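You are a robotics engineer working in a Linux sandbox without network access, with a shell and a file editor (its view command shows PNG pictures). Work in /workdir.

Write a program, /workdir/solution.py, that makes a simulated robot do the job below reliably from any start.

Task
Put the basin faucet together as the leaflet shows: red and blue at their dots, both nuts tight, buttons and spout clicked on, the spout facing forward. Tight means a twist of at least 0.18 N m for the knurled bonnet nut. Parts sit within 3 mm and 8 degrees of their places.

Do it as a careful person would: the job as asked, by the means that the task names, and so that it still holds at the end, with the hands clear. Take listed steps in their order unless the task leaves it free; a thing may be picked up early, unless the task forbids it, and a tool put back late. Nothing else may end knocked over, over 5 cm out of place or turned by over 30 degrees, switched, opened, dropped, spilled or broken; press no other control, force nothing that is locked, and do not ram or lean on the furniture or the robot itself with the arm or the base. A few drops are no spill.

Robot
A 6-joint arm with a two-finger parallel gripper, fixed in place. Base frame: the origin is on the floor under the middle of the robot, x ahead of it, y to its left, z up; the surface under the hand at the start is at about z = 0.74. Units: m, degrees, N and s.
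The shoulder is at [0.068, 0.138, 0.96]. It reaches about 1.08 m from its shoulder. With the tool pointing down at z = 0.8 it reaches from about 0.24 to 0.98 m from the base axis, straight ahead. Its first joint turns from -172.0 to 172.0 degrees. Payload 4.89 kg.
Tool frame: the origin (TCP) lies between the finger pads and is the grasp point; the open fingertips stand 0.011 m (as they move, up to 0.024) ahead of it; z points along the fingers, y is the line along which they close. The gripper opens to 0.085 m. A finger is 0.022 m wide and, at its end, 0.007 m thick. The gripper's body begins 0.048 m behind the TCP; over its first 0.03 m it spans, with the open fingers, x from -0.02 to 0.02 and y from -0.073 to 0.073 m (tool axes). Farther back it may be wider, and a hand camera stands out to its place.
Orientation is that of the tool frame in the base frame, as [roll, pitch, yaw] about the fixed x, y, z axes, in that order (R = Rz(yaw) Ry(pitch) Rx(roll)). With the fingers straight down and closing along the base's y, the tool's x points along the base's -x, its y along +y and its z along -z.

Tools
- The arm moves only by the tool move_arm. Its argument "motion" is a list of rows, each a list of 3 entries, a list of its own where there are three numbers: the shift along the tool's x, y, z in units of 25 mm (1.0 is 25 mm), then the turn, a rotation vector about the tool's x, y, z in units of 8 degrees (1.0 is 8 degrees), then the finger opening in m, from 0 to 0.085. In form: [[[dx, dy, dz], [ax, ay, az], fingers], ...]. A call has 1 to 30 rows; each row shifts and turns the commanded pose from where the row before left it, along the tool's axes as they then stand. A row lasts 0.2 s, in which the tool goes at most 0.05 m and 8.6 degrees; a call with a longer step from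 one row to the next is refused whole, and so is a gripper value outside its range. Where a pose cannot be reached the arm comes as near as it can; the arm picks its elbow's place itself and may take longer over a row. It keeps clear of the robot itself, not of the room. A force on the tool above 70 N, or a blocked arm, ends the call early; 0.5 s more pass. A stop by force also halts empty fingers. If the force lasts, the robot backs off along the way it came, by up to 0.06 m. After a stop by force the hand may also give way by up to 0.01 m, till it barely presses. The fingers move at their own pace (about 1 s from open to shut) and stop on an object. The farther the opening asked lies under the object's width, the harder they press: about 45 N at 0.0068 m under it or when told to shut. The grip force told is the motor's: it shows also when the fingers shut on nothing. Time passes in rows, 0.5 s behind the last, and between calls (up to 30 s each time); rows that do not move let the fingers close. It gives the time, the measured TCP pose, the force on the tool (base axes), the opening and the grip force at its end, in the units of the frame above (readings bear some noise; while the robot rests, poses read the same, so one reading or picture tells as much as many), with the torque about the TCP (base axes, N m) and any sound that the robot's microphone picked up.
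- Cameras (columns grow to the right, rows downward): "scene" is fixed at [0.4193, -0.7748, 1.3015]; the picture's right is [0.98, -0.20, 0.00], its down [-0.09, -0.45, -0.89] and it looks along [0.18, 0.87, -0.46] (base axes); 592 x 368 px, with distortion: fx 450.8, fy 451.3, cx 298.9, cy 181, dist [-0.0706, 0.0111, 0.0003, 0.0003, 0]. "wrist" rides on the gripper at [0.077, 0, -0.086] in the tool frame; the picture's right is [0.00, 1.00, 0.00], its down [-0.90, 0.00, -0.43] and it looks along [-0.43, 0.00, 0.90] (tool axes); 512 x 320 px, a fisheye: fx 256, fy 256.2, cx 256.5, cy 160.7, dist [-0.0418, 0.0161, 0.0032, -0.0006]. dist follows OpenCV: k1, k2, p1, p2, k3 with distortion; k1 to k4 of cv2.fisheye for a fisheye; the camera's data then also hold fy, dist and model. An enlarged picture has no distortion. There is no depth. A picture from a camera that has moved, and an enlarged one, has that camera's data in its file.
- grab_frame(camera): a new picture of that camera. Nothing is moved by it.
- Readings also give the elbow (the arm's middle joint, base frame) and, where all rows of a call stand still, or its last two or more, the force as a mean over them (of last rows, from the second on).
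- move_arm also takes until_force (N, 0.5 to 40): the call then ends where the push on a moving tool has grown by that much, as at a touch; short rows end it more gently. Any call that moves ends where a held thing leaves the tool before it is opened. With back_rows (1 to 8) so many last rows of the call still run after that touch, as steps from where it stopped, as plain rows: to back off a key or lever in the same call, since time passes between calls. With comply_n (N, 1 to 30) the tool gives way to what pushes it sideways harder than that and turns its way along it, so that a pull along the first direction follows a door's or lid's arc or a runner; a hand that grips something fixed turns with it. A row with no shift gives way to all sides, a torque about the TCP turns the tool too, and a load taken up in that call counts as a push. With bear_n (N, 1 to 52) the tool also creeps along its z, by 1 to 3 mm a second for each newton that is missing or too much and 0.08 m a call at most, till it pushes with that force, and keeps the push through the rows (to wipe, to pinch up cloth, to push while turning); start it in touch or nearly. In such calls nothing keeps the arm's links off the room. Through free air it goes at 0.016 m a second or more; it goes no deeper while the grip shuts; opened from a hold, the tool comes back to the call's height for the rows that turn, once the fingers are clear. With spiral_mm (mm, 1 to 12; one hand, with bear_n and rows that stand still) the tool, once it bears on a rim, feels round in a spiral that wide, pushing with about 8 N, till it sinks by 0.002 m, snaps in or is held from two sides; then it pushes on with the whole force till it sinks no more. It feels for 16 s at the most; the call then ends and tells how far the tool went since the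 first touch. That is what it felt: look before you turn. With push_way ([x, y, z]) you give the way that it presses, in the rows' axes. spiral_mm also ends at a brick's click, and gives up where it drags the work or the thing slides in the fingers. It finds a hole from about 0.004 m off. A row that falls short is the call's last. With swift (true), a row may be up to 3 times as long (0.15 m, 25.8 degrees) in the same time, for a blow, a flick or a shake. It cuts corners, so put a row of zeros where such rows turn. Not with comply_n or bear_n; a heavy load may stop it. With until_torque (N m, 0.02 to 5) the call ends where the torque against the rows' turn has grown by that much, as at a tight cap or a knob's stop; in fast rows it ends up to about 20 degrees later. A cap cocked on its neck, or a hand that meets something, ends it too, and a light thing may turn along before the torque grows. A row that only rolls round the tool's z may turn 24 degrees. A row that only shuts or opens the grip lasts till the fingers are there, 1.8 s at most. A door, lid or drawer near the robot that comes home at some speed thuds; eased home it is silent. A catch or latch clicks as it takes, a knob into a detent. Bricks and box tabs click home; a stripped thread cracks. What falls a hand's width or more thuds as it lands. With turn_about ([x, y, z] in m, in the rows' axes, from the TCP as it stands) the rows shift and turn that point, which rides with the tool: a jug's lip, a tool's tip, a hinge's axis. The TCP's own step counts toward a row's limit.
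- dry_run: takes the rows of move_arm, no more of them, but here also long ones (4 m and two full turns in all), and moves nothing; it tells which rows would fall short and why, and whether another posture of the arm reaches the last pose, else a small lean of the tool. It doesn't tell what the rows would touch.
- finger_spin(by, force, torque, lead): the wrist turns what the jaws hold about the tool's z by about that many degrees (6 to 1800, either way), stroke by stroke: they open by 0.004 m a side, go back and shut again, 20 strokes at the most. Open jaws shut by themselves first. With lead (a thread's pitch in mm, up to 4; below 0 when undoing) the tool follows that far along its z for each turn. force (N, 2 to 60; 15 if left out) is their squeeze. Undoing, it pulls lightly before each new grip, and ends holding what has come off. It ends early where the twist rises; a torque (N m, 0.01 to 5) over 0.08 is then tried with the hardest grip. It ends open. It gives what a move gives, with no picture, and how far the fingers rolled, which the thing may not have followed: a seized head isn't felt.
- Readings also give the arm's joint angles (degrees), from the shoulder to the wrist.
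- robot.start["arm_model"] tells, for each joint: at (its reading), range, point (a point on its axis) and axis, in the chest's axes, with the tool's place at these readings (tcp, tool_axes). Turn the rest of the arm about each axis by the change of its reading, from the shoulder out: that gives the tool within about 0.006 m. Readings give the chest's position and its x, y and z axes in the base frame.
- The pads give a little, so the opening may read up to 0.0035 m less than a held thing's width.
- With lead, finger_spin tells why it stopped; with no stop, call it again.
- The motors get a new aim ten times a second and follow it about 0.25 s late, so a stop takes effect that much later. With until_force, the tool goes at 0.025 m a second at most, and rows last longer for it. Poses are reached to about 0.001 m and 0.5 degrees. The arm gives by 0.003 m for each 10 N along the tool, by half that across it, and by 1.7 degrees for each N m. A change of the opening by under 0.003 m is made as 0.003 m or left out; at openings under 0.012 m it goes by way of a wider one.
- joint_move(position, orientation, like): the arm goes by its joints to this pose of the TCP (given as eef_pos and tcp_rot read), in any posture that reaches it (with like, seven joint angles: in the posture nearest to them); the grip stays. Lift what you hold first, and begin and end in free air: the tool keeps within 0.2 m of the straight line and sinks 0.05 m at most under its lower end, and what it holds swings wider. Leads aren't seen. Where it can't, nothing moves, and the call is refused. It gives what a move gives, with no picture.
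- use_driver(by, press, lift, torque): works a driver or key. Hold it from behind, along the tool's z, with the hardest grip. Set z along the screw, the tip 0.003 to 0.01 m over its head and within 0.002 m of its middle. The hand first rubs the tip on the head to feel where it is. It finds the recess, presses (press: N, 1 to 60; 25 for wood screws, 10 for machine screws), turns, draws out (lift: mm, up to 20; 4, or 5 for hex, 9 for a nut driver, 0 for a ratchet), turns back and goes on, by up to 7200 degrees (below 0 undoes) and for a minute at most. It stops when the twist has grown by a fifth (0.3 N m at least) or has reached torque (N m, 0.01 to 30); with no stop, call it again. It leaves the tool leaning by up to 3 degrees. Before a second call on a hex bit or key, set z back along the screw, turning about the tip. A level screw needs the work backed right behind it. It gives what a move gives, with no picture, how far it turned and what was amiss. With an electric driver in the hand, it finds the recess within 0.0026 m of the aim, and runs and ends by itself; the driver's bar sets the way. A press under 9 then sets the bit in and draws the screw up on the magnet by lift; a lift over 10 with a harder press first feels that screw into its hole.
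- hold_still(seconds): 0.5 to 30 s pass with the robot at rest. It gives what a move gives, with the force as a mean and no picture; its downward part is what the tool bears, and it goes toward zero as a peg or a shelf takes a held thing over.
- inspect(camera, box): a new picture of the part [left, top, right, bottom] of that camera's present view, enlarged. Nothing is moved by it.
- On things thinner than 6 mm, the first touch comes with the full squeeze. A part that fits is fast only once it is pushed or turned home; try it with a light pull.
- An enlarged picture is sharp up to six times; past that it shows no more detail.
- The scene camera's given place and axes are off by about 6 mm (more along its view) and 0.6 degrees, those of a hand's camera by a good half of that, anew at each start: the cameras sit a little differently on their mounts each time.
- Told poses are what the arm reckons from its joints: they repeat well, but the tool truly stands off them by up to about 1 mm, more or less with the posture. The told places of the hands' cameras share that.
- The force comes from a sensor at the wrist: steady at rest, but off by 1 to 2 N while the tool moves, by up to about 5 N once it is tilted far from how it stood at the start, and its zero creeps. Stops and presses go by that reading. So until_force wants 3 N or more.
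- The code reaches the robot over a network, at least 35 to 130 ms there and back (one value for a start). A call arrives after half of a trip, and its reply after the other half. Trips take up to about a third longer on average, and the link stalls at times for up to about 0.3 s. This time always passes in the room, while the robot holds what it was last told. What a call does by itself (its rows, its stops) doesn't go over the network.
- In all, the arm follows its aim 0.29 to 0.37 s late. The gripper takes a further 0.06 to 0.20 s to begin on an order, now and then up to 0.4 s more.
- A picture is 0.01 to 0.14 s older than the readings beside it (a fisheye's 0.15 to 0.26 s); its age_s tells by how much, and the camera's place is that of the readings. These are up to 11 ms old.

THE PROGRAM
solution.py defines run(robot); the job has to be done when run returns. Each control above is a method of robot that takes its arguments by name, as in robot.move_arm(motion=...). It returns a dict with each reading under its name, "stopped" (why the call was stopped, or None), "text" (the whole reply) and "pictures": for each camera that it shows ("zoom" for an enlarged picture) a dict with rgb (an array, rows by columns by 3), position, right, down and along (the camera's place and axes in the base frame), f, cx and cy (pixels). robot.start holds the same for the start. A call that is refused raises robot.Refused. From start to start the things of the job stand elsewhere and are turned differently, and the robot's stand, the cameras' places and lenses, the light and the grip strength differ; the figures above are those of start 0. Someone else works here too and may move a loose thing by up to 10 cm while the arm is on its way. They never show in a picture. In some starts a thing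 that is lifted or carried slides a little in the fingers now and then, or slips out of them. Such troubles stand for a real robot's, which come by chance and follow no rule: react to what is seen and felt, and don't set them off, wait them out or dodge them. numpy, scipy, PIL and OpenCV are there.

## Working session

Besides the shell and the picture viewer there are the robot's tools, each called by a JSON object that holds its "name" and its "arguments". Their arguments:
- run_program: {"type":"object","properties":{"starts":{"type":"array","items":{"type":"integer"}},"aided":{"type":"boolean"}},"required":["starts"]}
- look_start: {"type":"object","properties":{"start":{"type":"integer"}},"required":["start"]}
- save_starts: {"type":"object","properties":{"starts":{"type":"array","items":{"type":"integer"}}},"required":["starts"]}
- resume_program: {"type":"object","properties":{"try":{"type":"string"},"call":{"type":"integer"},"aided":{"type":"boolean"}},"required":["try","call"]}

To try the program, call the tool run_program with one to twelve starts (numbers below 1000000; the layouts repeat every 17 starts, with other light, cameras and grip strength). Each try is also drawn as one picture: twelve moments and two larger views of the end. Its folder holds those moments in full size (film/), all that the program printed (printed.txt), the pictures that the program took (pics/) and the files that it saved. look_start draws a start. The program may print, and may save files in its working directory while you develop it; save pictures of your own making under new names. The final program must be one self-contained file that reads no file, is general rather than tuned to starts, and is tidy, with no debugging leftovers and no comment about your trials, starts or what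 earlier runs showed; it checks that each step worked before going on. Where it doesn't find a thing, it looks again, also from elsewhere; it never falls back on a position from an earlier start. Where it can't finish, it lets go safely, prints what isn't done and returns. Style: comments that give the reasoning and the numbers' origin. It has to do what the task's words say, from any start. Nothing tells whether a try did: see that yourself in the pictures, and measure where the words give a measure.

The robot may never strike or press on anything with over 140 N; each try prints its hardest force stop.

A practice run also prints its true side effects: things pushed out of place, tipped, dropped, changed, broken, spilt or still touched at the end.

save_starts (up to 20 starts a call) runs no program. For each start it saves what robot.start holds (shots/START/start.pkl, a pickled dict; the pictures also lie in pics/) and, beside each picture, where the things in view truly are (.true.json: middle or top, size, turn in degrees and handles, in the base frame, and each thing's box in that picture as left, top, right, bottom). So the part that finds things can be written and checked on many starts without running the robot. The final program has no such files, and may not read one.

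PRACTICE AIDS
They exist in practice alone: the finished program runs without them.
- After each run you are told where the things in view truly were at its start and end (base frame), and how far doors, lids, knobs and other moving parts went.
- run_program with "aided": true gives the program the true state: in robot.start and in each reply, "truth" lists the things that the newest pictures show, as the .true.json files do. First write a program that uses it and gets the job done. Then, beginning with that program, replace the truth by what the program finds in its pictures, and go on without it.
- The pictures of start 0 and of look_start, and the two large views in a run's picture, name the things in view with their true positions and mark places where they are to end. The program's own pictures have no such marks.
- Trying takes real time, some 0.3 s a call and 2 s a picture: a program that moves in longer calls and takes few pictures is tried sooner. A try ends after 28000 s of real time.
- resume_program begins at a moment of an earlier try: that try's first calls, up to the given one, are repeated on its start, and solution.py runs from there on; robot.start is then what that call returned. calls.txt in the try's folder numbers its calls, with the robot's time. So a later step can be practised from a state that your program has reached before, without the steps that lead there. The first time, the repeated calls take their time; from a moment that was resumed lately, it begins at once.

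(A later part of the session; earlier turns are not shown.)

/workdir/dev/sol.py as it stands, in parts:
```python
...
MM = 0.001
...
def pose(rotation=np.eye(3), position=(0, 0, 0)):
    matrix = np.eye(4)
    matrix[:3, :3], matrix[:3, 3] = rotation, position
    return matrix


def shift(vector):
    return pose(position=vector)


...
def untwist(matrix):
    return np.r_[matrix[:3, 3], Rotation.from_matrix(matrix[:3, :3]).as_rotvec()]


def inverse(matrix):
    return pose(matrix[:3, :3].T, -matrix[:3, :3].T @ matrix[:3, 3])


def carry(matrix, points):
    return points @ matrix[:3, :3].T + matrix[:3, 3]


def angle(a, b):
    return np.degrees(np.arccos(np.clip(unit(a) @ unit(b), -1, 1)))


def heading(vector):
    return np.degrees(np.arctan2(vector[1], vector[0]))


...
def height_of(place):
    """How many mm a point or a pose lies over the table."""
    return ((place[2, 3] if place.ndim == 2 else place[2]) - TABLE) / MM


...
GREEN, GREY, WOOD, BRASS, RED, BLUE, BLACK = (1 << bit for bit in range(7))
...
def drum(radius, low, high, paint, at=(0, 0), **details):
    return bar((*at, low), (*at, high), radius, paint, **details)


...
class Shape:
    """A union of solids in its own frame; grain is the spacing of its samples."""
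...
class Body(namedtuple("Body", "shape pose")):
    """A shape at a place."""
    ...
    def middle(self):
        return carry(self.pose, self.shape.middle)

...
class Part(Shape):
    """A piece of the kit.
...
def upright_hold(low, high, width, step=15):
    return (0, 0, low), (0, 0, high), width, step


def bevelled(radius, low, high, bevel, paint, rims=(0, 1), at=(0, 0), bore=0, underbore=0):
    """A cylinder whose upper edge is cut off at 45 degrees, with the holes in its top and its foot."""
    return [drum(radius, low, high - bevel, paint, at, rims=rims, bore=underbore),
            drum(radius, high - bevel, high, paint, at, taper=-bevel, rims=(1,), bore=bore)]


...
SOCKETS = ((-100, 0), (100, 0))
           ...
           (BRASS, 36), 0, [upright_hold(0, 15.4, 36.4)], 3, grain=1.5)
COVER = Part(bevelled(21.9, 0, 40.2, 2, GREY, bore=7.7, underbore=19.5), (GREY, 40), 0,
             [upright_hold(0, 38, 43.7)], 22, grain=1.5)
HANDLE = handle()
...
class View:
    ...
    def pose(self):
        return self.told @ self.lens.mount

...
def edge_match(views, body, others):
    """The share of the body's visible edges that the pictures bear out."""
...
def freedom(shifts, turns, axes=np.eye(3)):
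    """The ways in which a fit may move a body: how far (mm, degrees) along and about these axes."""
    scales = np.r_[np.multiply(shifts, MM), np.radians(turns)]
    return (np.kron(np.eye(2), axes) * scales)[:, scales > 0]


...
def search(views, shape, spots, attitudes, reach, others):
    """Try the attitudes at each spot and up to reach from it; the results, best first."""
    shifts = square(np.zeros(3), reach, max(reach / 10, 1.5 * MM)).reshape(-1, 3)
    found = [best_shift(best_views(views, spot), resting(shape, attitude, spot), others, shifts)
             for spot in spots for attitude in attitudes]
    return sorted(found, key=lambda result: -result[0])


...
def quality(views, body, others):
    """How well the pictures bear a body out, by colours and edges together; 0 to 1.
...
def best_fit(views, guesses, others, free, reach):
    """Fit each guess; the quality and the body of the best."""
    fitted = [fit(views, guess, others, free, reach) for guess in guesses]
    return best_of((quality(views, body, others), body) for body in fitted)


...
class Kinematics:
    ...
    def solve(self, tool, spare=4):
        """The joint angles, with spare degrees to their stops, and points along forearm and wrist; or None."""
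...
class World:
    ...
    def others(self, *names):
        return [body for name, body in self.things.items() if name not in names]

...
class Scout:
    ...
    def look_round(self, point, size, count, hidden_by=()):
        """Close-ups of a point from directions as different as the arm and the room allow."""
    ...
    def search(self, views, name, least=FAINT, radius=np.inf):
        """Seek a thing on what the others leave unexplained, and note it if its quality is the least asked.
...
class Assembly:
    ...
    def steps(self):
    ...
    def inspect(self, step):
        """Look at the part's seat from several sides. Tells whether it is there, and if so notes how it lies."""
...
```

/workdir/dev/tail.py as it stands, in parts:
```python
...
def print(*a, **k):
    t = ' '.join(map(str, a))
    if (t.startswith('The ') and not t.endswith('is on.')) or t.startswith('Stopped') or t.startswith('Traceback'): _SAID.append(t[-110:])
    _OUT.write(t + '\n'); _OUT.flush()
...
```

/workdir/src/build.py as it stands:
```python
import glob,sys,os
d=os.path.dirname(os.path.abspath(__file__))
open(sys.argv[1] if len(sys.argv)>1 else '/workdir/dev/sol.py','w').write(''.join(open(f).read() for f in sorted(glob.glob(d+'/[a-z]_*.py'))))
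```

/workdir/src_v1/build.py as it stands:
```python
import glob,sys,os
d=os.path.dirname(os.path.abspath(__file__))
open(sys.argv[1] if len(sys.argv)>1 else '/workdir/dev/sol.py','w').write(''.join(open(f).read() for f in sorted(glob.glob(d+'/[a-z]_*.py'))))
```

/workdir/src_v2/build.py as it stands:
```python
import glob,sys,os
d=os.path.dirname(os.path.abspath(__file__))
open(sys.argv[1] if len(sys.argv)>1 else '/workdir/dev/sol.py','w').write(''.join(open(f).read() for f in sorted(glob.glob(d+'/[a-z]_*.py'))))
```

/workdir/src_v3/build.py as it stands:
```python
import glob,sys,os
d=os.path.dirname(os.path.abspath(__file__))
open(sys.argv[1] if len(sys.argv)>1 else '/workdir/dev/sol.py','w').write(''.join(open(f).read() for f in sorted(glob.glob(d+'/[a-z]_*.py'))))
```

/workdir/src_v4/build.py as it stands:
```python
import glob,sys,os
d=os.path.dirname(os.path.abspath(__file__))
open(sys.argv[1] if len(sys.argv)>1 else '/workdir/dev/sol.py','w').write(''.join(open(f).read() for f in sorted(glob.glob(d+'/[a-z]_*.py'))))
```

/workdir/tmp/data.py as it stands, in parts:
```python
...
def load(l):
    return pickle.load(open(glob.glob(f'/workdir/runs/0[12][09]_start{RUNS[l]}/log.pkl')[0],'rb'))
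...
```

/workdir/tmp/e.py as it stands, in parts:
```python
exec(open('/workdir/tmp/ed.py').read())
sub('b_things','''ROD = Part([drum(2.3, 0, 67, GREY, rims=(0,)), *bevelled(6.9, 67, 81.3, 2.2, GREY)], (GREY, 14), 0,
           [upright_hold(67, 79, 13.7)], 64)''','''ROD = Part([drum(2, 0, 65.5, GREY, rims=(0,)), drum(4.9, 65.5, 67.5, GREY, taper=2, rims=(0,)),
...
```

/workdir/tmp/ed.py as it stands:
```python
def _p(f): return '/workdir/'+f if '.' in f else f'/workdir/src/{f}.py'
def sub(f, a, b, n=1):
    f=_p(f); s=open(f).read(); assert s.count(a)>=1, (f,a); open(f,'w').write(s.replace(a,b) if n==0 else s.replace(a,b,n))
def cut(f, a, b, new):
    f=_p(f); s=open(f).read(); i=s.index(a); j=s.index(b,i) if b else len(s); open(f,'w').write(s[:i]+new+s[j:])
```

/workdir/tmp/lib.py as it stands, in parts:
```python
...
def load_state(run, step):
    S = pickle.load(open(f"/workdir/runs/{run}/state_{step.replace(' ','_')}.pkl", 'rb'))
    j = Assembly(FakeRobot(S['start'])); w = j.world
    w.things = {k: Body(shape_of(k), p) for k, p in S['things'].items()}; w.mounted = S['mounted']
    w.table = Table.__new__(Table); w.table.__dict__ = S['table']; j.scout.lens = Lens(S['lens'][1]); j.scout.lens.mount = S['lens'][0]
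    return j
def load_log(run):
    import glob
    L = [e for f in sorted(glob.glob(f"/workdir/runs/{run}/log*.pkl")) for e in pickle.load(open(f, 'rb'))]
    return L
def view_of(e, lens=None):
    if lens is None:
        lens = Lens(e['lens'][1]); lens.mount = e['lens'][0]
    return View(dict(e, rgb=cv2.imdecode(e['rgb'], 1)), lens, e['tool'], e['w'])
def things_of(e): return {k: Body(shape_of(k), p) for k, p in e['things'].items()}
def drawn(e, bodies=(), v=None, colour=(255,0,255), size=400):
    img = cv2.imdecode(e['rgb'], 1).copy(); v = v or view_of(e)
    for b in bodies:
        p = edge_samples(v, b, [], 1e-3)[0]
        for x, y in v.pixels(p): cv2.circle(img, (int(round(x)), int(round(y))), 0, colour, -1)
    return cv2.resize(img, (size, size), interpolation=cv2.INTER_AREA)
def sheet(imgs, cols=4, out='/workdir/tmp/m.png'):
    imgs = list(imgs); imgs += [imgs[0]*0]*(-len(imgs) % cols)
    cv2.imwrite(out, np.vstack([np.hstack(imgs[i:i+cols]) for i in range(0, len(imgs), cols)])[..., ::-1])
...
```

```bash
cd /workdir; sed -n 622,634p runs/045_start238/calls.txt | cut -c1-600; cat > tmp/t1.py <<'E'
exec(open('/workdir/tmp/lib.py').read())
j = load_state('045_start238','spout'); L = load_log('045_start238')
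k=j.arm.kinematics; print(k.ranges)
for e in L[147:]: print(e['t'], e['ctx'], k.solve(e['tool'],0)[0])
print(heading(j.world.things['base'].pose[:3,0]))
E
python3 tmp/t1.py
```

```text
622 1576.9 s move_arm
623 1578.0 s hold_still
624 1578.1 s inspect
625 1579.4 s hold_still
626 1579.7 s inspect
627 1582.6 s move_arm
628 1586.8 s move_arm
629 1588.2 s move_arm
630 1589.2 s move_arm
631 1592.6 s move_arm
632 1593.6 s move_arm
633 1597.0 s move_arm
634 1598.0 s move_arm
[[-170.  124.]
 [ -95.  112.]
 [   8.  152.]
 [ -66.  273.]
 [  20.  160.]
 [-175.  175.]]
1549.0 ['confirm:spout'] [   0.68   66.42   13.95   70.18   72.58 -120.98]
1562.7 ['close_on:spout'] [  6.84  52.72  56.07 108.71  82.68 -94.53]
1578.0 ['check_held:'] [   7.08   26.68   98.71  125.44   89.81 -164.22]
1579.4 ['check_held:'] [   7.08   26.67   98.72  125.45   89.81 -164.22]
-78.59126990643266
```

```bash
cd /workdir; dev/tr 045_start245 spout "lift rod" | cut -c1-170 | head -90
```

```text
==== spout #493 cpu 234
1225.0 #511 p123 find_spout: -> (0.793,<spout [658.06 550.71 12.75] up-0.06 yaw47 err[ 0.7 -0.5 -0.4]>) 
1225.0 #511 p123 confirm:spout -> True <spout [658.07 550.7 12.73] up-0.06 yaw46 err[ 0.7 -0.5 -0.4]>
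1225.0 #511 p123 plan:spout -> Plan(3.38 w0.041 other [ 0. 16.38 64.96] z[-0. -0.87 -0.5 ]) 
 fit close_on (0.797,<spout [657.64 551.14 12.73] up-0.06 yaw46 err[ 0.3 -0.1 -0.4]>)
1257.2 #515 p124 feel:7 -> False tip 6.6 F[1. 3.3 0.8] w0.0416 g0.1 
1259.3 #516 p124 close_on:spout -> [-47.64 0. 47.61] axis[ 49.62 0. -28.65] <spout [658.21 550.82 12.79] up-0.06 yaw46 err[ 0.9 -0.4 -0.4]>
1264.0 #517 p124 feel:14 -> False held@[-94.91 109.03 61.49] F[ 0.8 4.2 -2. ] w0.0239 g42.9 
 fit check_held (0.595,<spout [590.24 365.93 121.33] up1.00 yaw-142 err[-1.5 0.3 -3.9]>)
 fit check_held (0.636,<spout [590.36 365.8 121.85] up1.00 yaw-142 err[-1.4 0.3 -3.4]>)
1275.0 #523 p126 check_held: -> [-48.15 -0.22 47.85] axis[ 49.62 0.2 -28.65] <spout [590.24 365.93 121.33] up1.00 yaw-142 err[-1.5 0.3 -3.9]>
1280.7 #525 p126 feel:4,0.002 -> True held@[-0.42 -5.18 56.67] F[ 2.3 5.7 -2. ] w0.0239 g42.0 
1283.3 #526 p126 bear:10 -> held@[ 0.08 -4.88 43.61] F[3.3 7.3 0. ] w0.0239 g42.4 
1285.3 #528 p126 feel:4,0.002 -> True held@[-0.1 -4.2 43.5] F[1.5 5.2 1.4] w0.0239 g41.8 
1289.9 #530 p126 feel:12 -> False tip 111.4 F[1.2 5.4 0.2] w0.0409 g0.1 
 fit inspect (0.455,<spout [613.14 349.59 91.43] up1.00 yaw-105 err[-5.2 16.7 10.2]>)
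 fit inspect (0.469,<spout [612.9 348.94 91.2 ] up1.00 yaw-104 err[-5.5 16. 9.9]>)
1314.3 #545 p131 inspect:spout -> True [ 0.43 0.66 -0.2 3.69 0.88 17.61]
1314.3 #545 p131 plan:spout -> Plan(0.09 w0.041 work [ 0. 0. 59.92] z[ 0. 0. -1.]) 
 fit close_on (0.426,<spout [612.47 347.08 91.2 ] up1.00 yaw-104 err[-5.9 14.2 9.9]>)
1340.4 #549 p132 feel:7 -> False tip 78.8 F[0.2 0.2 0. ] w0.0409 g0.1 
The spout: the fingers did not close on it.
1347.3 #553 p132 feel:12 -> False tip 128.2 F[0.1 1.1 0.1] w0.0412 g0.0 
 fit inspect (0.419,<spout [612.96 349.14 91.23] up1.00 yaw-106 err[-5.4 16.2 10. ]>)
 fit inspect (0.437,<spout [612.64 348.43 91.2 ] up1.00 yaw-105 err[-5.7 15.5 9.9]>)
1369.6 #568 p137 inspect:spout -> False [ 0.43 0.66 -0.2 3.69 0.88 17.61]
1412.7 #586 p143 find_spout: -> (0.525,<spout [617.69 327.94 79.43] up0.93 yaw92 err[-0.9 -4. -1.7]>) 
1412.7 #586 p143 confirm:spout -> True <spout [617.69 327.94 79.43] up0.93 yaw92 err[-0.9 -4. -1.7]>
1412.7 #586 p143 plan:spout -> Plan(1.48 w0.041 other [-7.25 1.94 59.53] z[ 0.13 -0.03 -0.99]) 
 fit close_on (0.511,<spout [617.96 328.47 79.43] up0.93 yaw92 err[-0.7 -3.5 -1.7]>)
1434.2 #590 p144 feel:7 -> False tip 50.6 F[-1.5 1. 0.2] w0.0409 g0.0 
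1436.3 #591 p144 close_on:spout -> [ 0.45 0. 60.7 ] axis[ -7.48 0. -56.81] <spout [618.12 327.8 79.57] up0.93 yaw92 err[-0.5 -4.1 -1.6]>
1439.8 #592 p144 feel:14 -> False held@[ 53.79 -88.45 69.15] F[-1.5 1.2 -2. ] w0.0239 g42.5 
 fit check_held (0.51,<spout [584.61 372.24 121.79] up1.00 yaw-152 err[4.8 1.8 0.5]>)
 fit check_held (0.522,<spout [584.74 372.27 121.83] up1.00 yaw-152 err[5. 1.8 0.6]>)
1447.6 #597 p146 check_held: -> [ 0.59 -0.15 60.91] axis[ -7.48 0.1 -56.81] <spout [584.61 372.24 121.79] up1.00 yaw-152 err[4.8 1.8 0.5]>
1454.9 #599 p146 feel:4,0.002 -> False held@[-0.46 -6.64 36.62] F[ 2. 1.5 -0.9] w0.0239 g42.7 
The spout: it finds nothing to rest on.
1459.1 #601 p146 feel:14 -> False held@[-0.66 -6.65 85.92] F[ 1.1 1.3 -2.4] w0.0239 g42.4 
1470.0 #603 p146 feel:4,0.002 -> True held@[ 52.6 -88.46 22.39] F[-1.5 0.3 -1.9] w0.0239 g42.0 
1474.8 #605 p146 feel:12 -> False tip 96.8 F[-1.7 1.3 0.4] w0.0409 g0.0 
1503.7 #623 p152 find_spout: -> (0.544,<spout [618.83 328.89 80.49] up0.91 yaw92 err[ 1.1 -3.1 -0.7]>) 
1503.7 #623 p152 confirm:spout -> True <spout [618.83 328.89 80.49] up0.91 yaw92 err[ 1.1 -3.1 -0.7]>
1503.7 #623 p152 plan:spout -> Plan(1.49 w0.041 other [-7.25 1.94 59.53] z[ 0.13 -0.03 -0.99]) 
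 fit close_on (0.63,<spout [618.91 329.3 80.49] up0.91 yaw92 err[ 1.2 -2.6 -0.7]>)
1524.4 #627 p153 feel:7 -> False tip 49.6 F[-1.4 1.1 0.2] w0.0412 g0.0 
1526.5 #628 p153 close_on:spout -> [-0.42 -0. 59.05] axis[ 7.48 0. -56.81] <spout [618.4 328.95 80.43] up0.92 yaw92 err[ 0.7 -3. -0.8]>
1530.0 #629 p153 feel:14 -> False held@[ 55.28 -84.72 70.45] F[-1.7 0.9 -2.7] w0.0239 g42.1 
 fit check_held (0.473,<spout [602.6 356.03 120.74] up1.00 yaw-122 err[3.1 2.2 4.5]>)
 fit check_held (0.649,<spout [601.77 355.53 113.71] up0.99 yaw-122 err[ 2. 1.4 -2.7]>)
1538.6 #634 p155 check_held: -> [-6.64 -0.11 57.33] axis[ 16.52 0.08 -54.87] <spout [601.77 355.53 113.71] up0.99 yaw-122 err[ 2. 1.4 -2.7]>
1546.3 #636 p155 feel:4,0.002 -> False held@[-0.48 -4.73 35.78] F[ 2. 1.8 -0.8] w0.0236 g41.9 
The spout: it finds nothing to rest on.
1550.5 #638 p155 feel:14 -> False held@[-0.29 -3.91 85.98] F[ 1.8 1.2 -1. ] w0.0236 g41.8 
1561.9 #640 p155 feel:4,0.002 -> True held@[ 57.54 -92.23 29.86] F[-1.8 0.9 -2.4] w0.0239 g42.0 
1566.5 #642 p155 feel:12 -> False tip 102.4 F[-1.2 1.1 -0.2] w0.0409 g0.1 
1594.3 #660 p161 find_spout: -> (0.776,<spout [612.28 341.5 29.42] up-0.51 yaw-39 err[-0.5 0.1 -1. ]>) 
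1594.3 #660 p161 confirm:spout -> True <spout [612.28 341.5 29.42] up-0.51 yaw-39 err[-0.5 0.1 -1. ]>
1594.3 #660 p161 plan:spout -> 
1594.3 #660 p161 plan:spout -> Plan(1.39 w0.041 other [ 0. 18.75 46.03] z[-0. -0.99 0.13]) 
1594.3 #660 p161 plan:spout -> 
 fit close_on (0.779,<spout [612.21 341.48 29.42] up-0.51 yaw-39 err[-0.5 0. -1. ]>)
1630.5 #664 p162 feel:7 -> False tip 25.8 F[-1.2 1.4 0.8] w0.0412 g0.0 
1632.6 #665 p162 close_on:spout -> [-47.59 0. 13.46] axis[56.81 0. 7.48] <spout [612.99 340.74 29.51] up-0.50 yaw-39 err[ 0.2 -0.7 -0.9]>
1637.1 #666 p162 feel:14 -> False held@[-44.95 -14.08 100.42] F[-1.3 0.8 -1.2] w0.0229 g42.5 
 fit check_held (0.684,<spout [542.15 248.12 40.38] up-0.00 yaw-30 err[ 0.6 0.3 -1.6]>)
 fit check_held (0.729,<spout [541.96 247.51 40.4 ] up-0.03 yaw-30 err[ 0.4 -0.3 -1.7]>)
1643.3 #671 p164 check_held: -> [-47.84 -0.03 13.48] axis[56.81 0.2 7.48] <spout [542.15 248.12 40.38] up-0.00 yaw-30 err[ 0.6 0.3 -1.6]>
1649.7 #673 p164 feel:4,0.002 -> True held@[ -44.17 -127.23 14.33] F[ 0.9 1.3 -1.3] w0.0229 g42.4 
1654.2 #675 p164 feel:12 -> False tip 60.7 F[1.4 0.8 0. ] w0.0409 g0.1 
1654.2 #675 p164 set_aside:spout -> 
1682.2 #693 p170 find_spout: -> (0.769,<spout [542.14 248.11 12.55] up-0.06 yaw-32 err[-0.5 -0.7 -0.6]>) 
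1682.2 #693 p170 confirm:spout -> True <spout [542.14 248.11 12.55] up-0.06 yaw-32 err[-0.5 -0.7 -0.6]>
1682.2 #693 p170 plan:spout -> Plan(2.67 w0.041 other [ 0. 15.01 60.02] z[-0. -0.79 -0.61]) 
 fit close_on (0.737,<spout [542.46 248.85 12.55] up-0.06 yaw-32 err[-0.2 0. -0.6]>)
1709.8 #697 p171 feel:7 -> False tip 4.7 F[-1.7 0.8 0.2] w0.0416 g0.1 
1712.0 #698 p171 close_on:spout -> [38.09 -0. 48.11] axis[-45.46 0. -34.88] <spout [542.4 248.09 12.64] up-0.06 yaw-32 err[-0.2 -0.7 -0.5]>
1715.4 #699 p171 feel:14 -> False held@[ -42.78 -126.56 64.87] F[-1.4 0.7 -2.6] w0.0229 g42.8 
 fit check_held (0.501,<spout [585.65 372.68 120.61] up1.00 yaw-152 err[-1.2 0.2 -0.6]>)
 fit check_held (0.505,<spout [585.74 372.68 121.35] up0.99 yaw-152 err[-1.3 0.6 0.1]>)
1727.0 #705 p173 check_held: -> [38.56 0.3 48.51] axis[-45.46 -0.4 -34.88] <spout [585.65 372.68 120.61] up1.00 yaw-152 err[-1.2 0.2 -0.6]>
1734.1 #707 p173 feel:4,0.002 -> True held@[-0.46 -5.13 44.38] F[-0.5 4.5 1.2] w0.0229 g43.2 
1738.6 #709 p173 feel:12 -> False tip 112.4 F[ 0. 4.3 -0.4] w0.0412 g0.1 
 fit inspect (0.623,<spout [584.97 369.64 89.11] up1.00 yaw-149 err[ 2.1 2. -0.2]>)
 fit inspect (0.752,<spout [582.72 368. 89.05] up0.99 yaw-149 err[-0.3 0.3 -0.3]>)
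1762.7 #724 p178 inspect:spout -> True [ -0.47 0.22 2.89 0.85 6.41 -27.49]
1762.7 #724 p178 plan:spout -> Plan(0.20 w0.041 work [ 0. 0. 59.92] z[ 0. 0. -1.]) 
 fit close_on (0.788,<spout [582.49 368.05 89.05] up0.99 yaw-149 err[-0.6 0.4 -0.3]>)
1789.7 #728 p179 feel:7 -> False tip 83.1 F[0.4 0.9 0.1] w0.0416 g0.1 
1792.0 #729 p179 close_on:spout -> [ 0.21 0. 60.27] axis[ 0. 0. -57.3] <spout [582.8 367.83 89.11] up0.99 yaw-149 err[-0.3 0.2 -0.3]>
```

```bash
cd /workdir; cat > tmp/t1.py <<'E'
exec(open('/workdir/tmp/lib.py').read())
L = load_log('045_start245')
b = things_of(L[123])['spout']
sheet([drawn(e,[b]) for e in L[117:124]]+[drawn(L[i]) for i in (124,125,126,127,128)])
E
python3 tmp/t1.py
```

```text
(no output)
```

View /workdir/tmp/m.png

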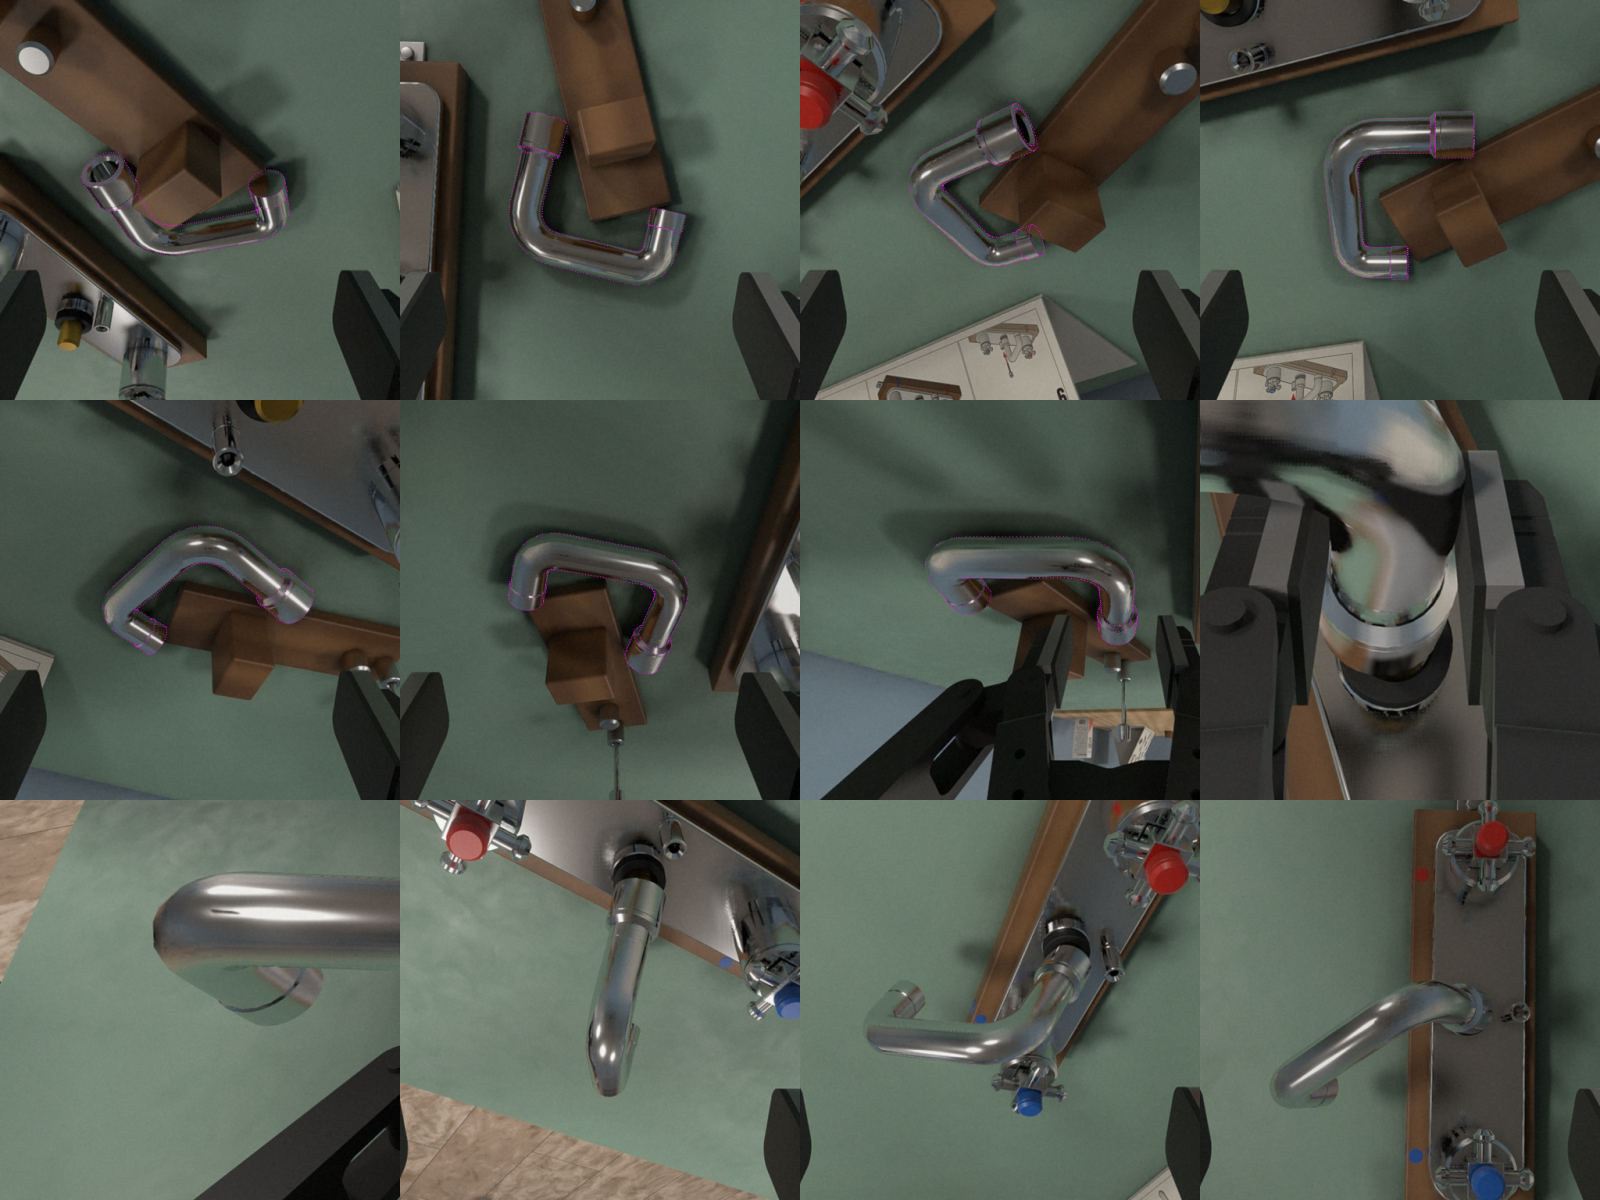

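```bash
cd /workdir; cat > dev/widths.py <<'E'
import re,glob,sys,collections
import numpy as np
D=collections.defaultdict(list)
for pre in sys.argv[1:]:
  for f in sorted(glob.glob(f'/workdir/runs/{pre}*/trace.txt')):
    T=open(f).read().split('\n'); plan=''
    for i,l in enumerate(T):
        m=re.search(r'plan:.*Plan\(\S+ \S+ (\w+)',l)
        if m: plan=m[1]
        m=re.search(r'close_on:([a-z ]+) ->',l)
        if m:
            w=re.search(r' w(0\.\d+)',T[i+1]+T[i+2])
            if w: D[m[1].split()[-1],plan].append(round(float(w[1])*1e3,1))
for k,v in sorted(D.items()): print(k, sorted(collections.Counter(v).items()))
E
python3 dev/widths.py 039 04; dev/tr 045_start236 "hot cover" "cold cover" | grep -i "inspect\|The"
```

```text
('button', 'other') [(17.5, 1), (17.6, 1), (17.7, 2), (18.0, 1)]
('button', 'work') [(17.5, 4), (17.6, 6), (17.7, 3), (17.9, 3), (18.0, 19), (18.1, 1)]
('cartridge', 'other') [(8.8, 1), (9.1, 1), (19.5, 2), (19.6, 5), (19.9, 3), (20.0, 2), (20.1, 1)]
('cartridge', 'work') [(8.6, 1), (8.7, 6), (8.8, 31), (8.9, 8), (9.1, 11), (9.2, 11), (9.4, 1)]
('cover', 'other') [(42.4, 2), (42.5, 2), (43.2, 2), (43.5, 1), (43.6, 3), (44.0, 1)]
('cover', 'work') [(42.4, 2), (42.7, 1), (42.9, 1), (43.2, 9), (43.3, 1), (43.5, 5), (43.6, 5), (43.7, 4), (43.9, 4), (44.0, 7), (44.1, 1)]
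('handle', 'other') [(56.7, 1), (56.8, 3), (56.9, 2)]
('handle', 'work') [(56.7, 6), (56.8, 22), (56.9, 7), (57.1, 1)]
('nut', 'other') [(35.2, 1), (35.6, 1), (36.0, 1), (36.3, 1)]
('nut', 'work') [(35.1, 1), (35.2, 5), (35.3, 3), (35.4, 1), (35.5, 5), (35.6, 2), (35.7, 3), (36.0, 9), (36.1, 2), (36.3, 1), (36.4, 2), (36.5, 2)]
('rod', 'other') [(13.5, 1), (13.6, 1), (13.7, 1), (14.0, 1)]
('rod', 'work') [(13.5, 4), (13.6, 10), (13.7, 3), (13.9, 2), (14.0, 10), (14.1, 1)]
('seal', 'other') [(23.1, 1)]
('seal', 'work') [(22.9, 1), (23.2, 1), (23.5, 1), (23.6, 2), (24.0, 1), (24.1, 1), (24.5, 3), (24.7, 1), (24.8, 7), (24.9, 3), (25.3, 1)]
('spout', 'other') [(22.7, 6), (22.8, 20), (22.9, 7), (23.1, 7), (23.2, 1), (23.6, 1), (23.7, 1), (23.9, 3), (24.0, 1)]
('spout', 'work') [(22.7, 4), (22.8, 10), (22.9, 4)]
 fit inspect (0.655,<cover [586.59 328.86 52.97] up1.00 yaw-129 err[ 0.6 -0.1 3. ]>)
 804.0 #291 p75 inspect:hot cover -> True [-0.63 0.03 2.87 0.04 0.38 0. ]
The hot cover: it does not sit right.
 fit inspect (0.737,<cover [586.4 328.87 50.02] up1.00 yaw-129 err[ 0.4 -0.1 0. ]>)
 821.0 #300 p78 inspect:hot cover -> True [-0.38 -0.3 -0.08 -0.46 -0.05 0. ]
 fit inspect (0.675,<cover [586.56 328.75 53.11] up1.00 yaw-129 err[ 0.6 -0.2 3.1]>)
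 855.8 #317 p82 inspect:hot cover -> True [-0.4 0.29 3.01 0.66 -0. 0. ]
The hot cover: it does not sit right.
 fit inspect (0.742,<cover [586.17 328.8 50.15] up1.00 yaw-129 err[ 0.2 -0.2 0.1]>)
 872.7 #326 p85 inspect:hot cover -> True [-0.11 -0.5 0.05 -0.65 -0.22 0.04]
 fit inspect (0.724,<cover [586.86 328.51 50.58] up1.00 yaw-129 err[ 0.9 -0.5 0.6]>)
 905.7 #343 p89 inspect:hot cover -> True [-0.46 0.54 0.48 0.27 0.19 -0. ]
The hot cover is on.
```

```bash
cd /workdir; cat > tmp/t1.py <<'E'
exec(open('/workdir/tmp/lib.py').read())
L = load_log('045_start236'); j = load_state('045_start236','hot cover')
base=j.world.things['base']
for rng in ((72,75),(75,78),(79,82),(86,89)):
    V=[view_of(e) for e in L[slice(*rng)]]
    T=things_of(L[rng[0]]); others=[b for n,b in T.items() if n!='hot cover']
    seat=min((base.pose@shift(np.r_[s,30]*MM) for s in SOCKETS), key=lambda p: np.linalg.norm(p[:3,3]-T['hot cover'].pose[:3,3]))
    print([round(angle(v.pose[:3,2],-Z)) for v in V])
    for h in (0,2,5):
      for reach in (3,1):
        g=Body(COVER,shift(h*MM*Z)@seat); s,b=best_fit(V,[g],others,freedom((1,1,3),(3,3,10)),reach*MM)
        print(rng,h,reach,round(quality(V,g,others),3),round(s,3),untwist(inverse(seat)@b.pose)[:3]*1e3)
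sheet([drawn(e,[Body(COVER,seat)],size=500) for e in L[72:78]],3)
E
python3 tmp/t1.py
```

```text
[24, 35, 35]
(72, 75) 0 3 0.631 0.651 [-0.39  0.3   1.36]
(72, 75) 0 1 0.631 0.67 [-0.    0.34  0.12]
(72, 75) 2 3 0.622 0.646 [-0.32  0.45  1.63]
(72, 75) 2 1 0.622 0.644 [-0.15  0.91  2.13]
(72, 75) 5 3 0.528 0.64 [-0.24  0.57  1.81]
(72, 75) 5 1 0.528 0.659 [0.13 0.6  2.93]
[25, 35, 45]
(75, 78) 0 3 0.679 0.738 [-0.27  0.38 -0.08]
(75, 78) 0 1 0.679 0.737 [-0.11  0.43 -0.1 ]
(75, 78) 2 3 0.584 0.736 [-0.31  0.37 -0.07]
(75, 78) 2 1 0.584 0.677 [-0.72  0.41  1.13]
(75, 78) 5 3 0.512 0.731 [-0.45  0.33 -0.03]
(75, 78) 5 1 0.512 0.589 [-0.13  0.5   3.76]
[24, 35, 35]
(79, 82) 0 3 0.647 0.67 [0.23 0.23 0.94]
(79, 82) 0 1 0.647 0.673 [0.27 0.19 0.55]
(79, 82) 2 3 0.627 0.668 [0.21 0.27 1.05]
(79, 82) 2 1 0.627 0.666 [0.14 0.43 1.34]
(79, 82) 5 3 0.534 0.664 [0.16 0.38 1.27]
(79, 82) 5 1 0.534 0.669 [0.3  0.4  3.01]
[45, 35, 25]
(86, 89) 0 3 0.648 0.723 [0.54 0.46 0.48]
(86, 89) 0 1 0.648 0.728 [0.61 0.47 0.09]
(86, 89) 2 3 0.538 0.723 [0.54 0.46 0.5 ]
(86, 89) 2 1 0.538 0.725 [0.52 0.47 0.37]
(86, 89) 5 3 0.483 0.723 [0.54 0.46 0.52]
(86, 89) 5 1 0.483 0.576 [0.41 0.6  4.36]
```

View /workdir/tmp/m.png

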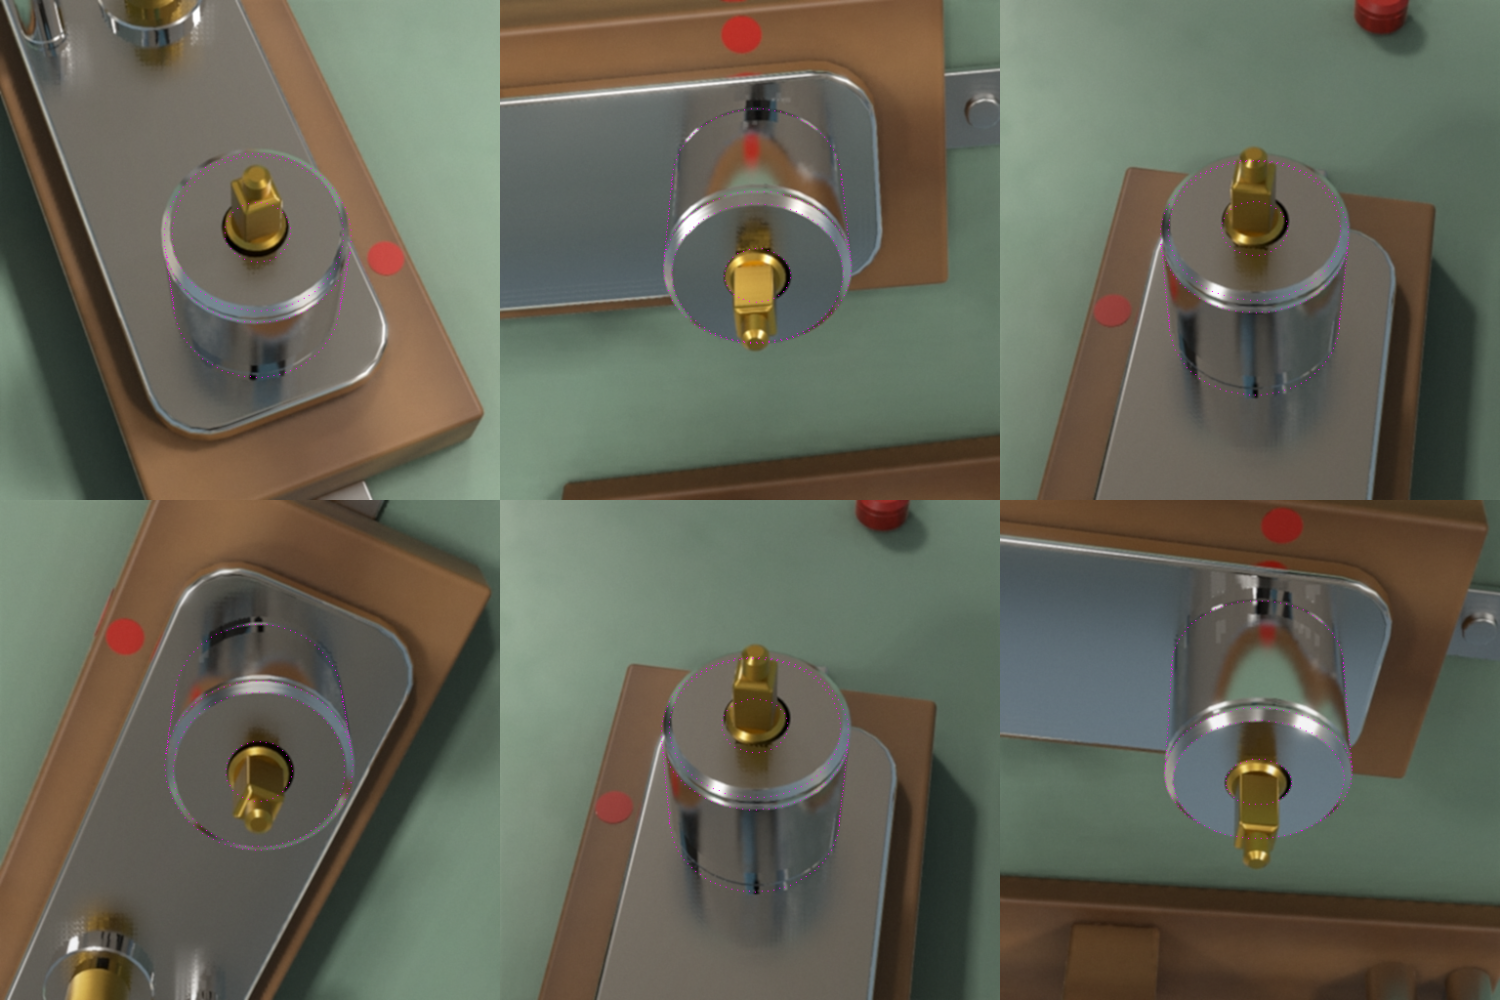

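```bash
cd /workdir; cat > tmp/t1.py <<'E'
exec(open('/workdir/tmp/lib.py').read())
zs=np.arange(30,41,0.4); acc=[]
for run in ('045_start236','045_start237','045_start240','042_start207'):
  L = load_log(run)
  for name in ('hot cover','cold cover'):
    idx=[i for i,e in enumerate(L) if e['ctx'] and e['ctx'][-1]=='inspect:'+name][-3:]
    b=things_of(L[idx[-1]+1])[name]
    V=[view_of(L[i]) for i in idx]
    row=[]
    for z in zs:
        s=Shape([drum(21.9,0,z,0,rims=(1,)),drum(21.9,z,45,0,rims=())],grain=1.5)
        row.append(edge_match(V,Body(s,b.pose),[]))
    acc.append(row)
    if run=='045_start236' and name=='hot cover':
        e=L[idx[0]]; img=cv2.imdecode(e['rgb'],1); print(img.shape); cv2.imwrite('tmp/m.png',cv2.resize(img,None,fx=2,fy=2,interpolation=cv2.INTER_CUBIC)[...,::-1])
  del L
for z,m in zip(zs,np.array(acc).T): print(round(z,1),m.mean().round(2),m)
E
python3 tmp/t1.py
```

```text
(512, 512, 3)
30.0 0.44 [0.38 0.44 0.36 0.42 0.51 0.49 0.46 0.46]
30.4 0.44 [0.38 0.46 0.36 0.42 0.52 0.49 0.46 0.45]
30.8 0.44 [0.38 0.45 0.37 0.43 0.52 0.5  0.46 0.45]
31.2 0.44 [0.38 0.45 0.36 0.43 0.51 0.5  0.46 0.46]
31.6 0.44 [0.39 0.45 0.36 0.43 0.51 0.5  0.46 0.46]
32.0 0.45 [0.39 0.45 0.36 0.44 0.52 0.51 0.47 0.47]
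32.4 0.46 [0.4  0.45 0.37 0.45 0.53 0.52 0.48 0.48]
32.8 0.47 [0.42 0.46 0.37 0.46 0.55 0.53 0.5  0.5 ]
33.2 0.5 [0.45 0.49 0.4  0.48 0.6  0.56 0.52 0.52]
33.6 0.54 [0.48 0.53 0.44 0.52 0.66 0.62 0.55 0.55]
34.0 0.6 [0.52 0.58 0.5  0.58 0.73 0.69 0.6  0.59]
34.4 0.64 [0.54 0.62 0.55 0.63 0.76 0.74 0.64 0.63]
34.8 0.63 [0.53 0.61 0.54 0.62 0.71 0.73 0.64 0.61]
35.2 0.58 [0.52 0.57 0.49 0.58 0.64 0.66 0.6  0.59]
35.6 0.58 [0.54 0.57 0.48 0.59 0.65 0.63 0.6  0.6 ]
36.0 0.61 [0.58 0.56 0.51 0.61 0.69 0.66 0.64 0.63]
36.4 0.62 [0.57 0.57 0.53 0.6  0.7  0.68 0.63 0.63]
36.8 0.61 [0.54 0.58 0.53 0.6  0.69 0.68 0.62 0.61]
37.2 0.6 [0.54 0.58 0.52 0.6  0.67 0.68 0.62 0.62]
37.6 0.6 [0.55 0.58 0.53 0.6  0.66 0.66 0.62 0.62]
38.0 0.63 [0.56 0.59 0.55 0.62 0.71 0.68 0.65 0.65]
38.4 0.63 [0.55 0.6  0.55 0.62 0.72 0.71 0.66 0.65]
38.8 0.6 [0.51 0.59 0.5  0.58 0.67 0.68 0.62 0.61]
39.2 0.55 [0.47 0.55 0.45 0.53 0.61 0.63 0.57 0.55]
39.6 0.5 [0.44 0.5  0.41 0.49 0.56 0.58 0.53 0.51]
40.0 0.47 [0.44 0.46 0.38 0.47 0.53 0.54 0.48 0.47]
40.4 0.45 [0.43 0.43 0.36 0.44 0.52 0.51 0.46 0.45]
40.8 0.44 [0.42 0.42 0.35 0.42 0.51 0.5  0.44 0.44]
```

View /workdir/tmp/m.png

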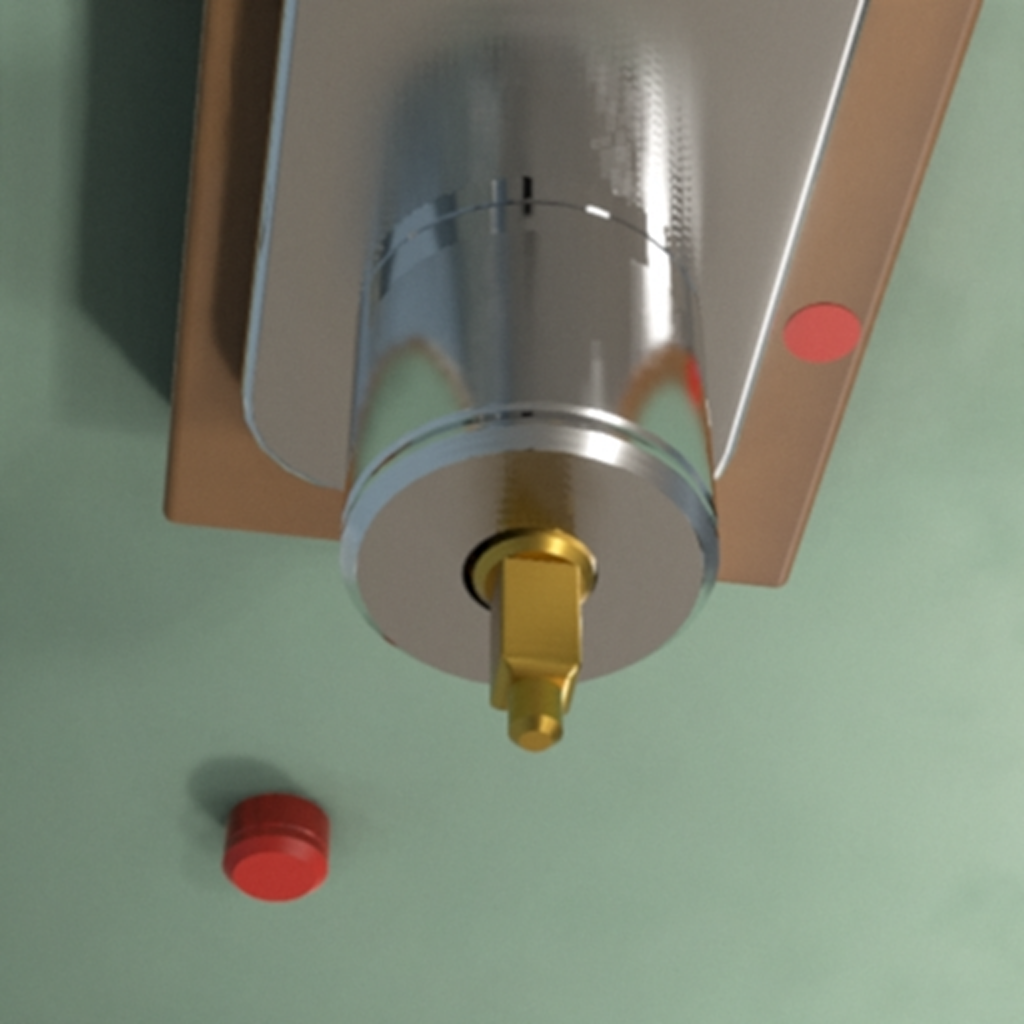

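```bash
cd /workdir; cat > dev/insp.py <<'E'
# replay logged inspections: insp.py KIND RUNPREFIX...
exec(open('/workdir/tmp/lib.py').read())
import glob, time
kind=sys.argv[1]
for pre in sys.argv[2:]:
  for d in sorted(glob.glob(f'/workdir/runs/{pre}*')):
    run=d.split('/')[-1]
    if not glob.glob(d+'/state_hot_cartridge.pkl'): continue
    L=load_log(run); j=load_state(run,'hot cartridge')
    groups=[]
    for i,e in enumerate(L):
        if e['ctx'] and e['ctx'][-1].startswith('inspect:') and kind in e['ctx'][-1]:
            n=5 if kind=='spout' else 3
            if groups and groups[-1][-1]==i-1 and len(groups[-1])<n: groups[-1].append(i)
            else: groups.append([i])
    first=[i for i,e in enumerate(L) if e['ctx']==['confirm:hot cartridge']]
    dots=[i for i,e in enumerate(L) if not e['ctx'] and i<first[-1]][-2:]
    j.scout.look_round=lambda *a: [view_of(L[i]) for i in dots]
    try: steps={s.name:s for s in j.steps()}
    except Setback:
        k=[i for i,e in enumerate(L) if e['t']<=float([l for l in open(d+'/calls.txt')][pickle.load(open(d+'/state_hot_cartridge.pkl','rb'))['call']-1].split()[1])][-2:]
        j.scout.look_round=lambda *a: [view_of(L[i]) for i in k]; steps={s.name:s for s in j.steps()}
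    out=[]
    for g in groups:
        name=L[g[0]]['ctx'][-1][8:]; j.world.things=things_of(L[g[0]]); j.scout.look_round=lambda *a: [view_of(L[i]) for i in g]
        t=time.process_time(); ok=j.inspect(steps[name]); b=j.world.things.get(name)
        if not ok: out.append(f'p{g[0]} none'); continue
        T=[t for n,l in L[g[-1]]['truth'].items() for t in l if {'spout':'faucet spout'}.get(kind,kind) in n]
        c=carry(b.pose,np.array([.0485,0,.052])) if kind=='spout' else b.middle()
        err=min(((c-t['centre'])*1e3 for t in T),key=np.linalg.norm,default=0)
        V=j.scout.look_round()
        out.append(f"p{g[0]} q{quality(V,b,j.world.others(name)):.2f} {np.round(err,1)}"+(f" tilt{angle(b.pose[:3,2],Z):.0f} h{height_of(b.pose):.0f} {time.process_time()-t:.0f}s" if kind=='spout' else ''))
    print(run,' | '.join(out),flush=True); del L
E
python3 dev/insp.py cover 045 > tmp/o1.txt; cat tmp/o1.txt
cat > tmp/e1.py <<'E'
exec(open('/workdir/tmp/ed.py').read())
sub('b_things','''COVER = Part(bevelled(21.9, 0, 40.2, 2, GREY, bore=7.7, underbore=19.5), (GREY, 40), 0,
             [upright_hold(0, 38, 43.7)], 22, grain=1.5)''','''COVER = Part([*bevelled(21.9, 0, 40.2, 2, GREY, bore=7.7, underbore=19.5), drum(21.9, 34.5, 36.3, GREY)],
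             (GREY, 40), 0, [upright_hold(0, 38, 43.7)], 22, grain=1.5)''')
E
python3 tmp/e1.py; python3 dev/insp.py cover 045
```

```text
045_start236 p72 q0.66 [ 0.6 -0.1  3. ] | p75 q0.74 [ 0.4 -0.1  0. ] | p79 q0.67 [ 0.6 -0.2  3.1] | p82 q0.74 [ 0.2 -0.2  0.1] | p86 q0.72 [ 0.9 -0.5  0.6] | p93 q0.76 [ 0.5 -0.7  1.1]
045_start237 p78 q0.73 [-0.5  0.   1.1] | p85 q0.79 [0.  0.  0.8]
045_start238 p64 q0.78 [0.4 0.5 1.2] | p95 q0.79 [-0.4  0.4  0.5]
045_start240 p58 q0.85 [0.1 0.  0.3] | p65 q0.84 [-0.1 -0.3  0. ]
045_start243 p75 q0.77 [ 0.2 -0.5  1.5] | p82 q0.70 [ 0.5 -0.2  0.7]
045_start244 p59 q0.81 [0.6 0.3 1.1] | p66 q0.79 [ 0.4 -0.7  1. ]
045_start245 p63 q0.79 [-0.   0.   0.8] | p70 q0.70 [0.1 0.6 0.6]
045_start257 p58 q0.85 [1.4 0.8 0.2] | p65 q0.83 [ 1.3 -0.1  0.2]
045_start236 p72 q0.69 [ 0.6 -0.1  2.6] | p75 q0.71 [-0.   0.1  1.3] | p79 q0.71 [ 0.5 -0.1  2.6] | p82 q0.73 [ 0.  -0.1  0.6] | p86 q0.74 [ 0.9 -0.5  0.7] | p93 q0.77 [ 0.5 -0.7  1.2]
045_start237 p78 q0.75 [-0.5  0.   1.1] | p85 q0.81 [0.  0.  0.8]
045_start238 p64 q0.82 [0.5 0.5 1.7] | p95 q0.79 [-0.4  0.3  0.7]
045_start240 p58 q0.85 [0.1 0.  0.3] | p65 q0.84 [-0.1 -0.3  0.1]
045_start243 p75 q0.79 [ 0.2 -0.5  1.8] | p82 q0.70 [ 0.5 -0.2  0.9]
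045_start244 p59 q0.82 [0.6 0.3 1.1] | p66 q0.79 [ 0.4 -0.7  1. ]
045_start245 p63 q0.81 [-0.   0.   0.9] | p70 q0.71 [0.1 0.6 0.9]
045_start257 p58 q0.85 [1.4 0.8 0.2] | p65 q0.84 [ 1.3 -0.1  0.2]
```

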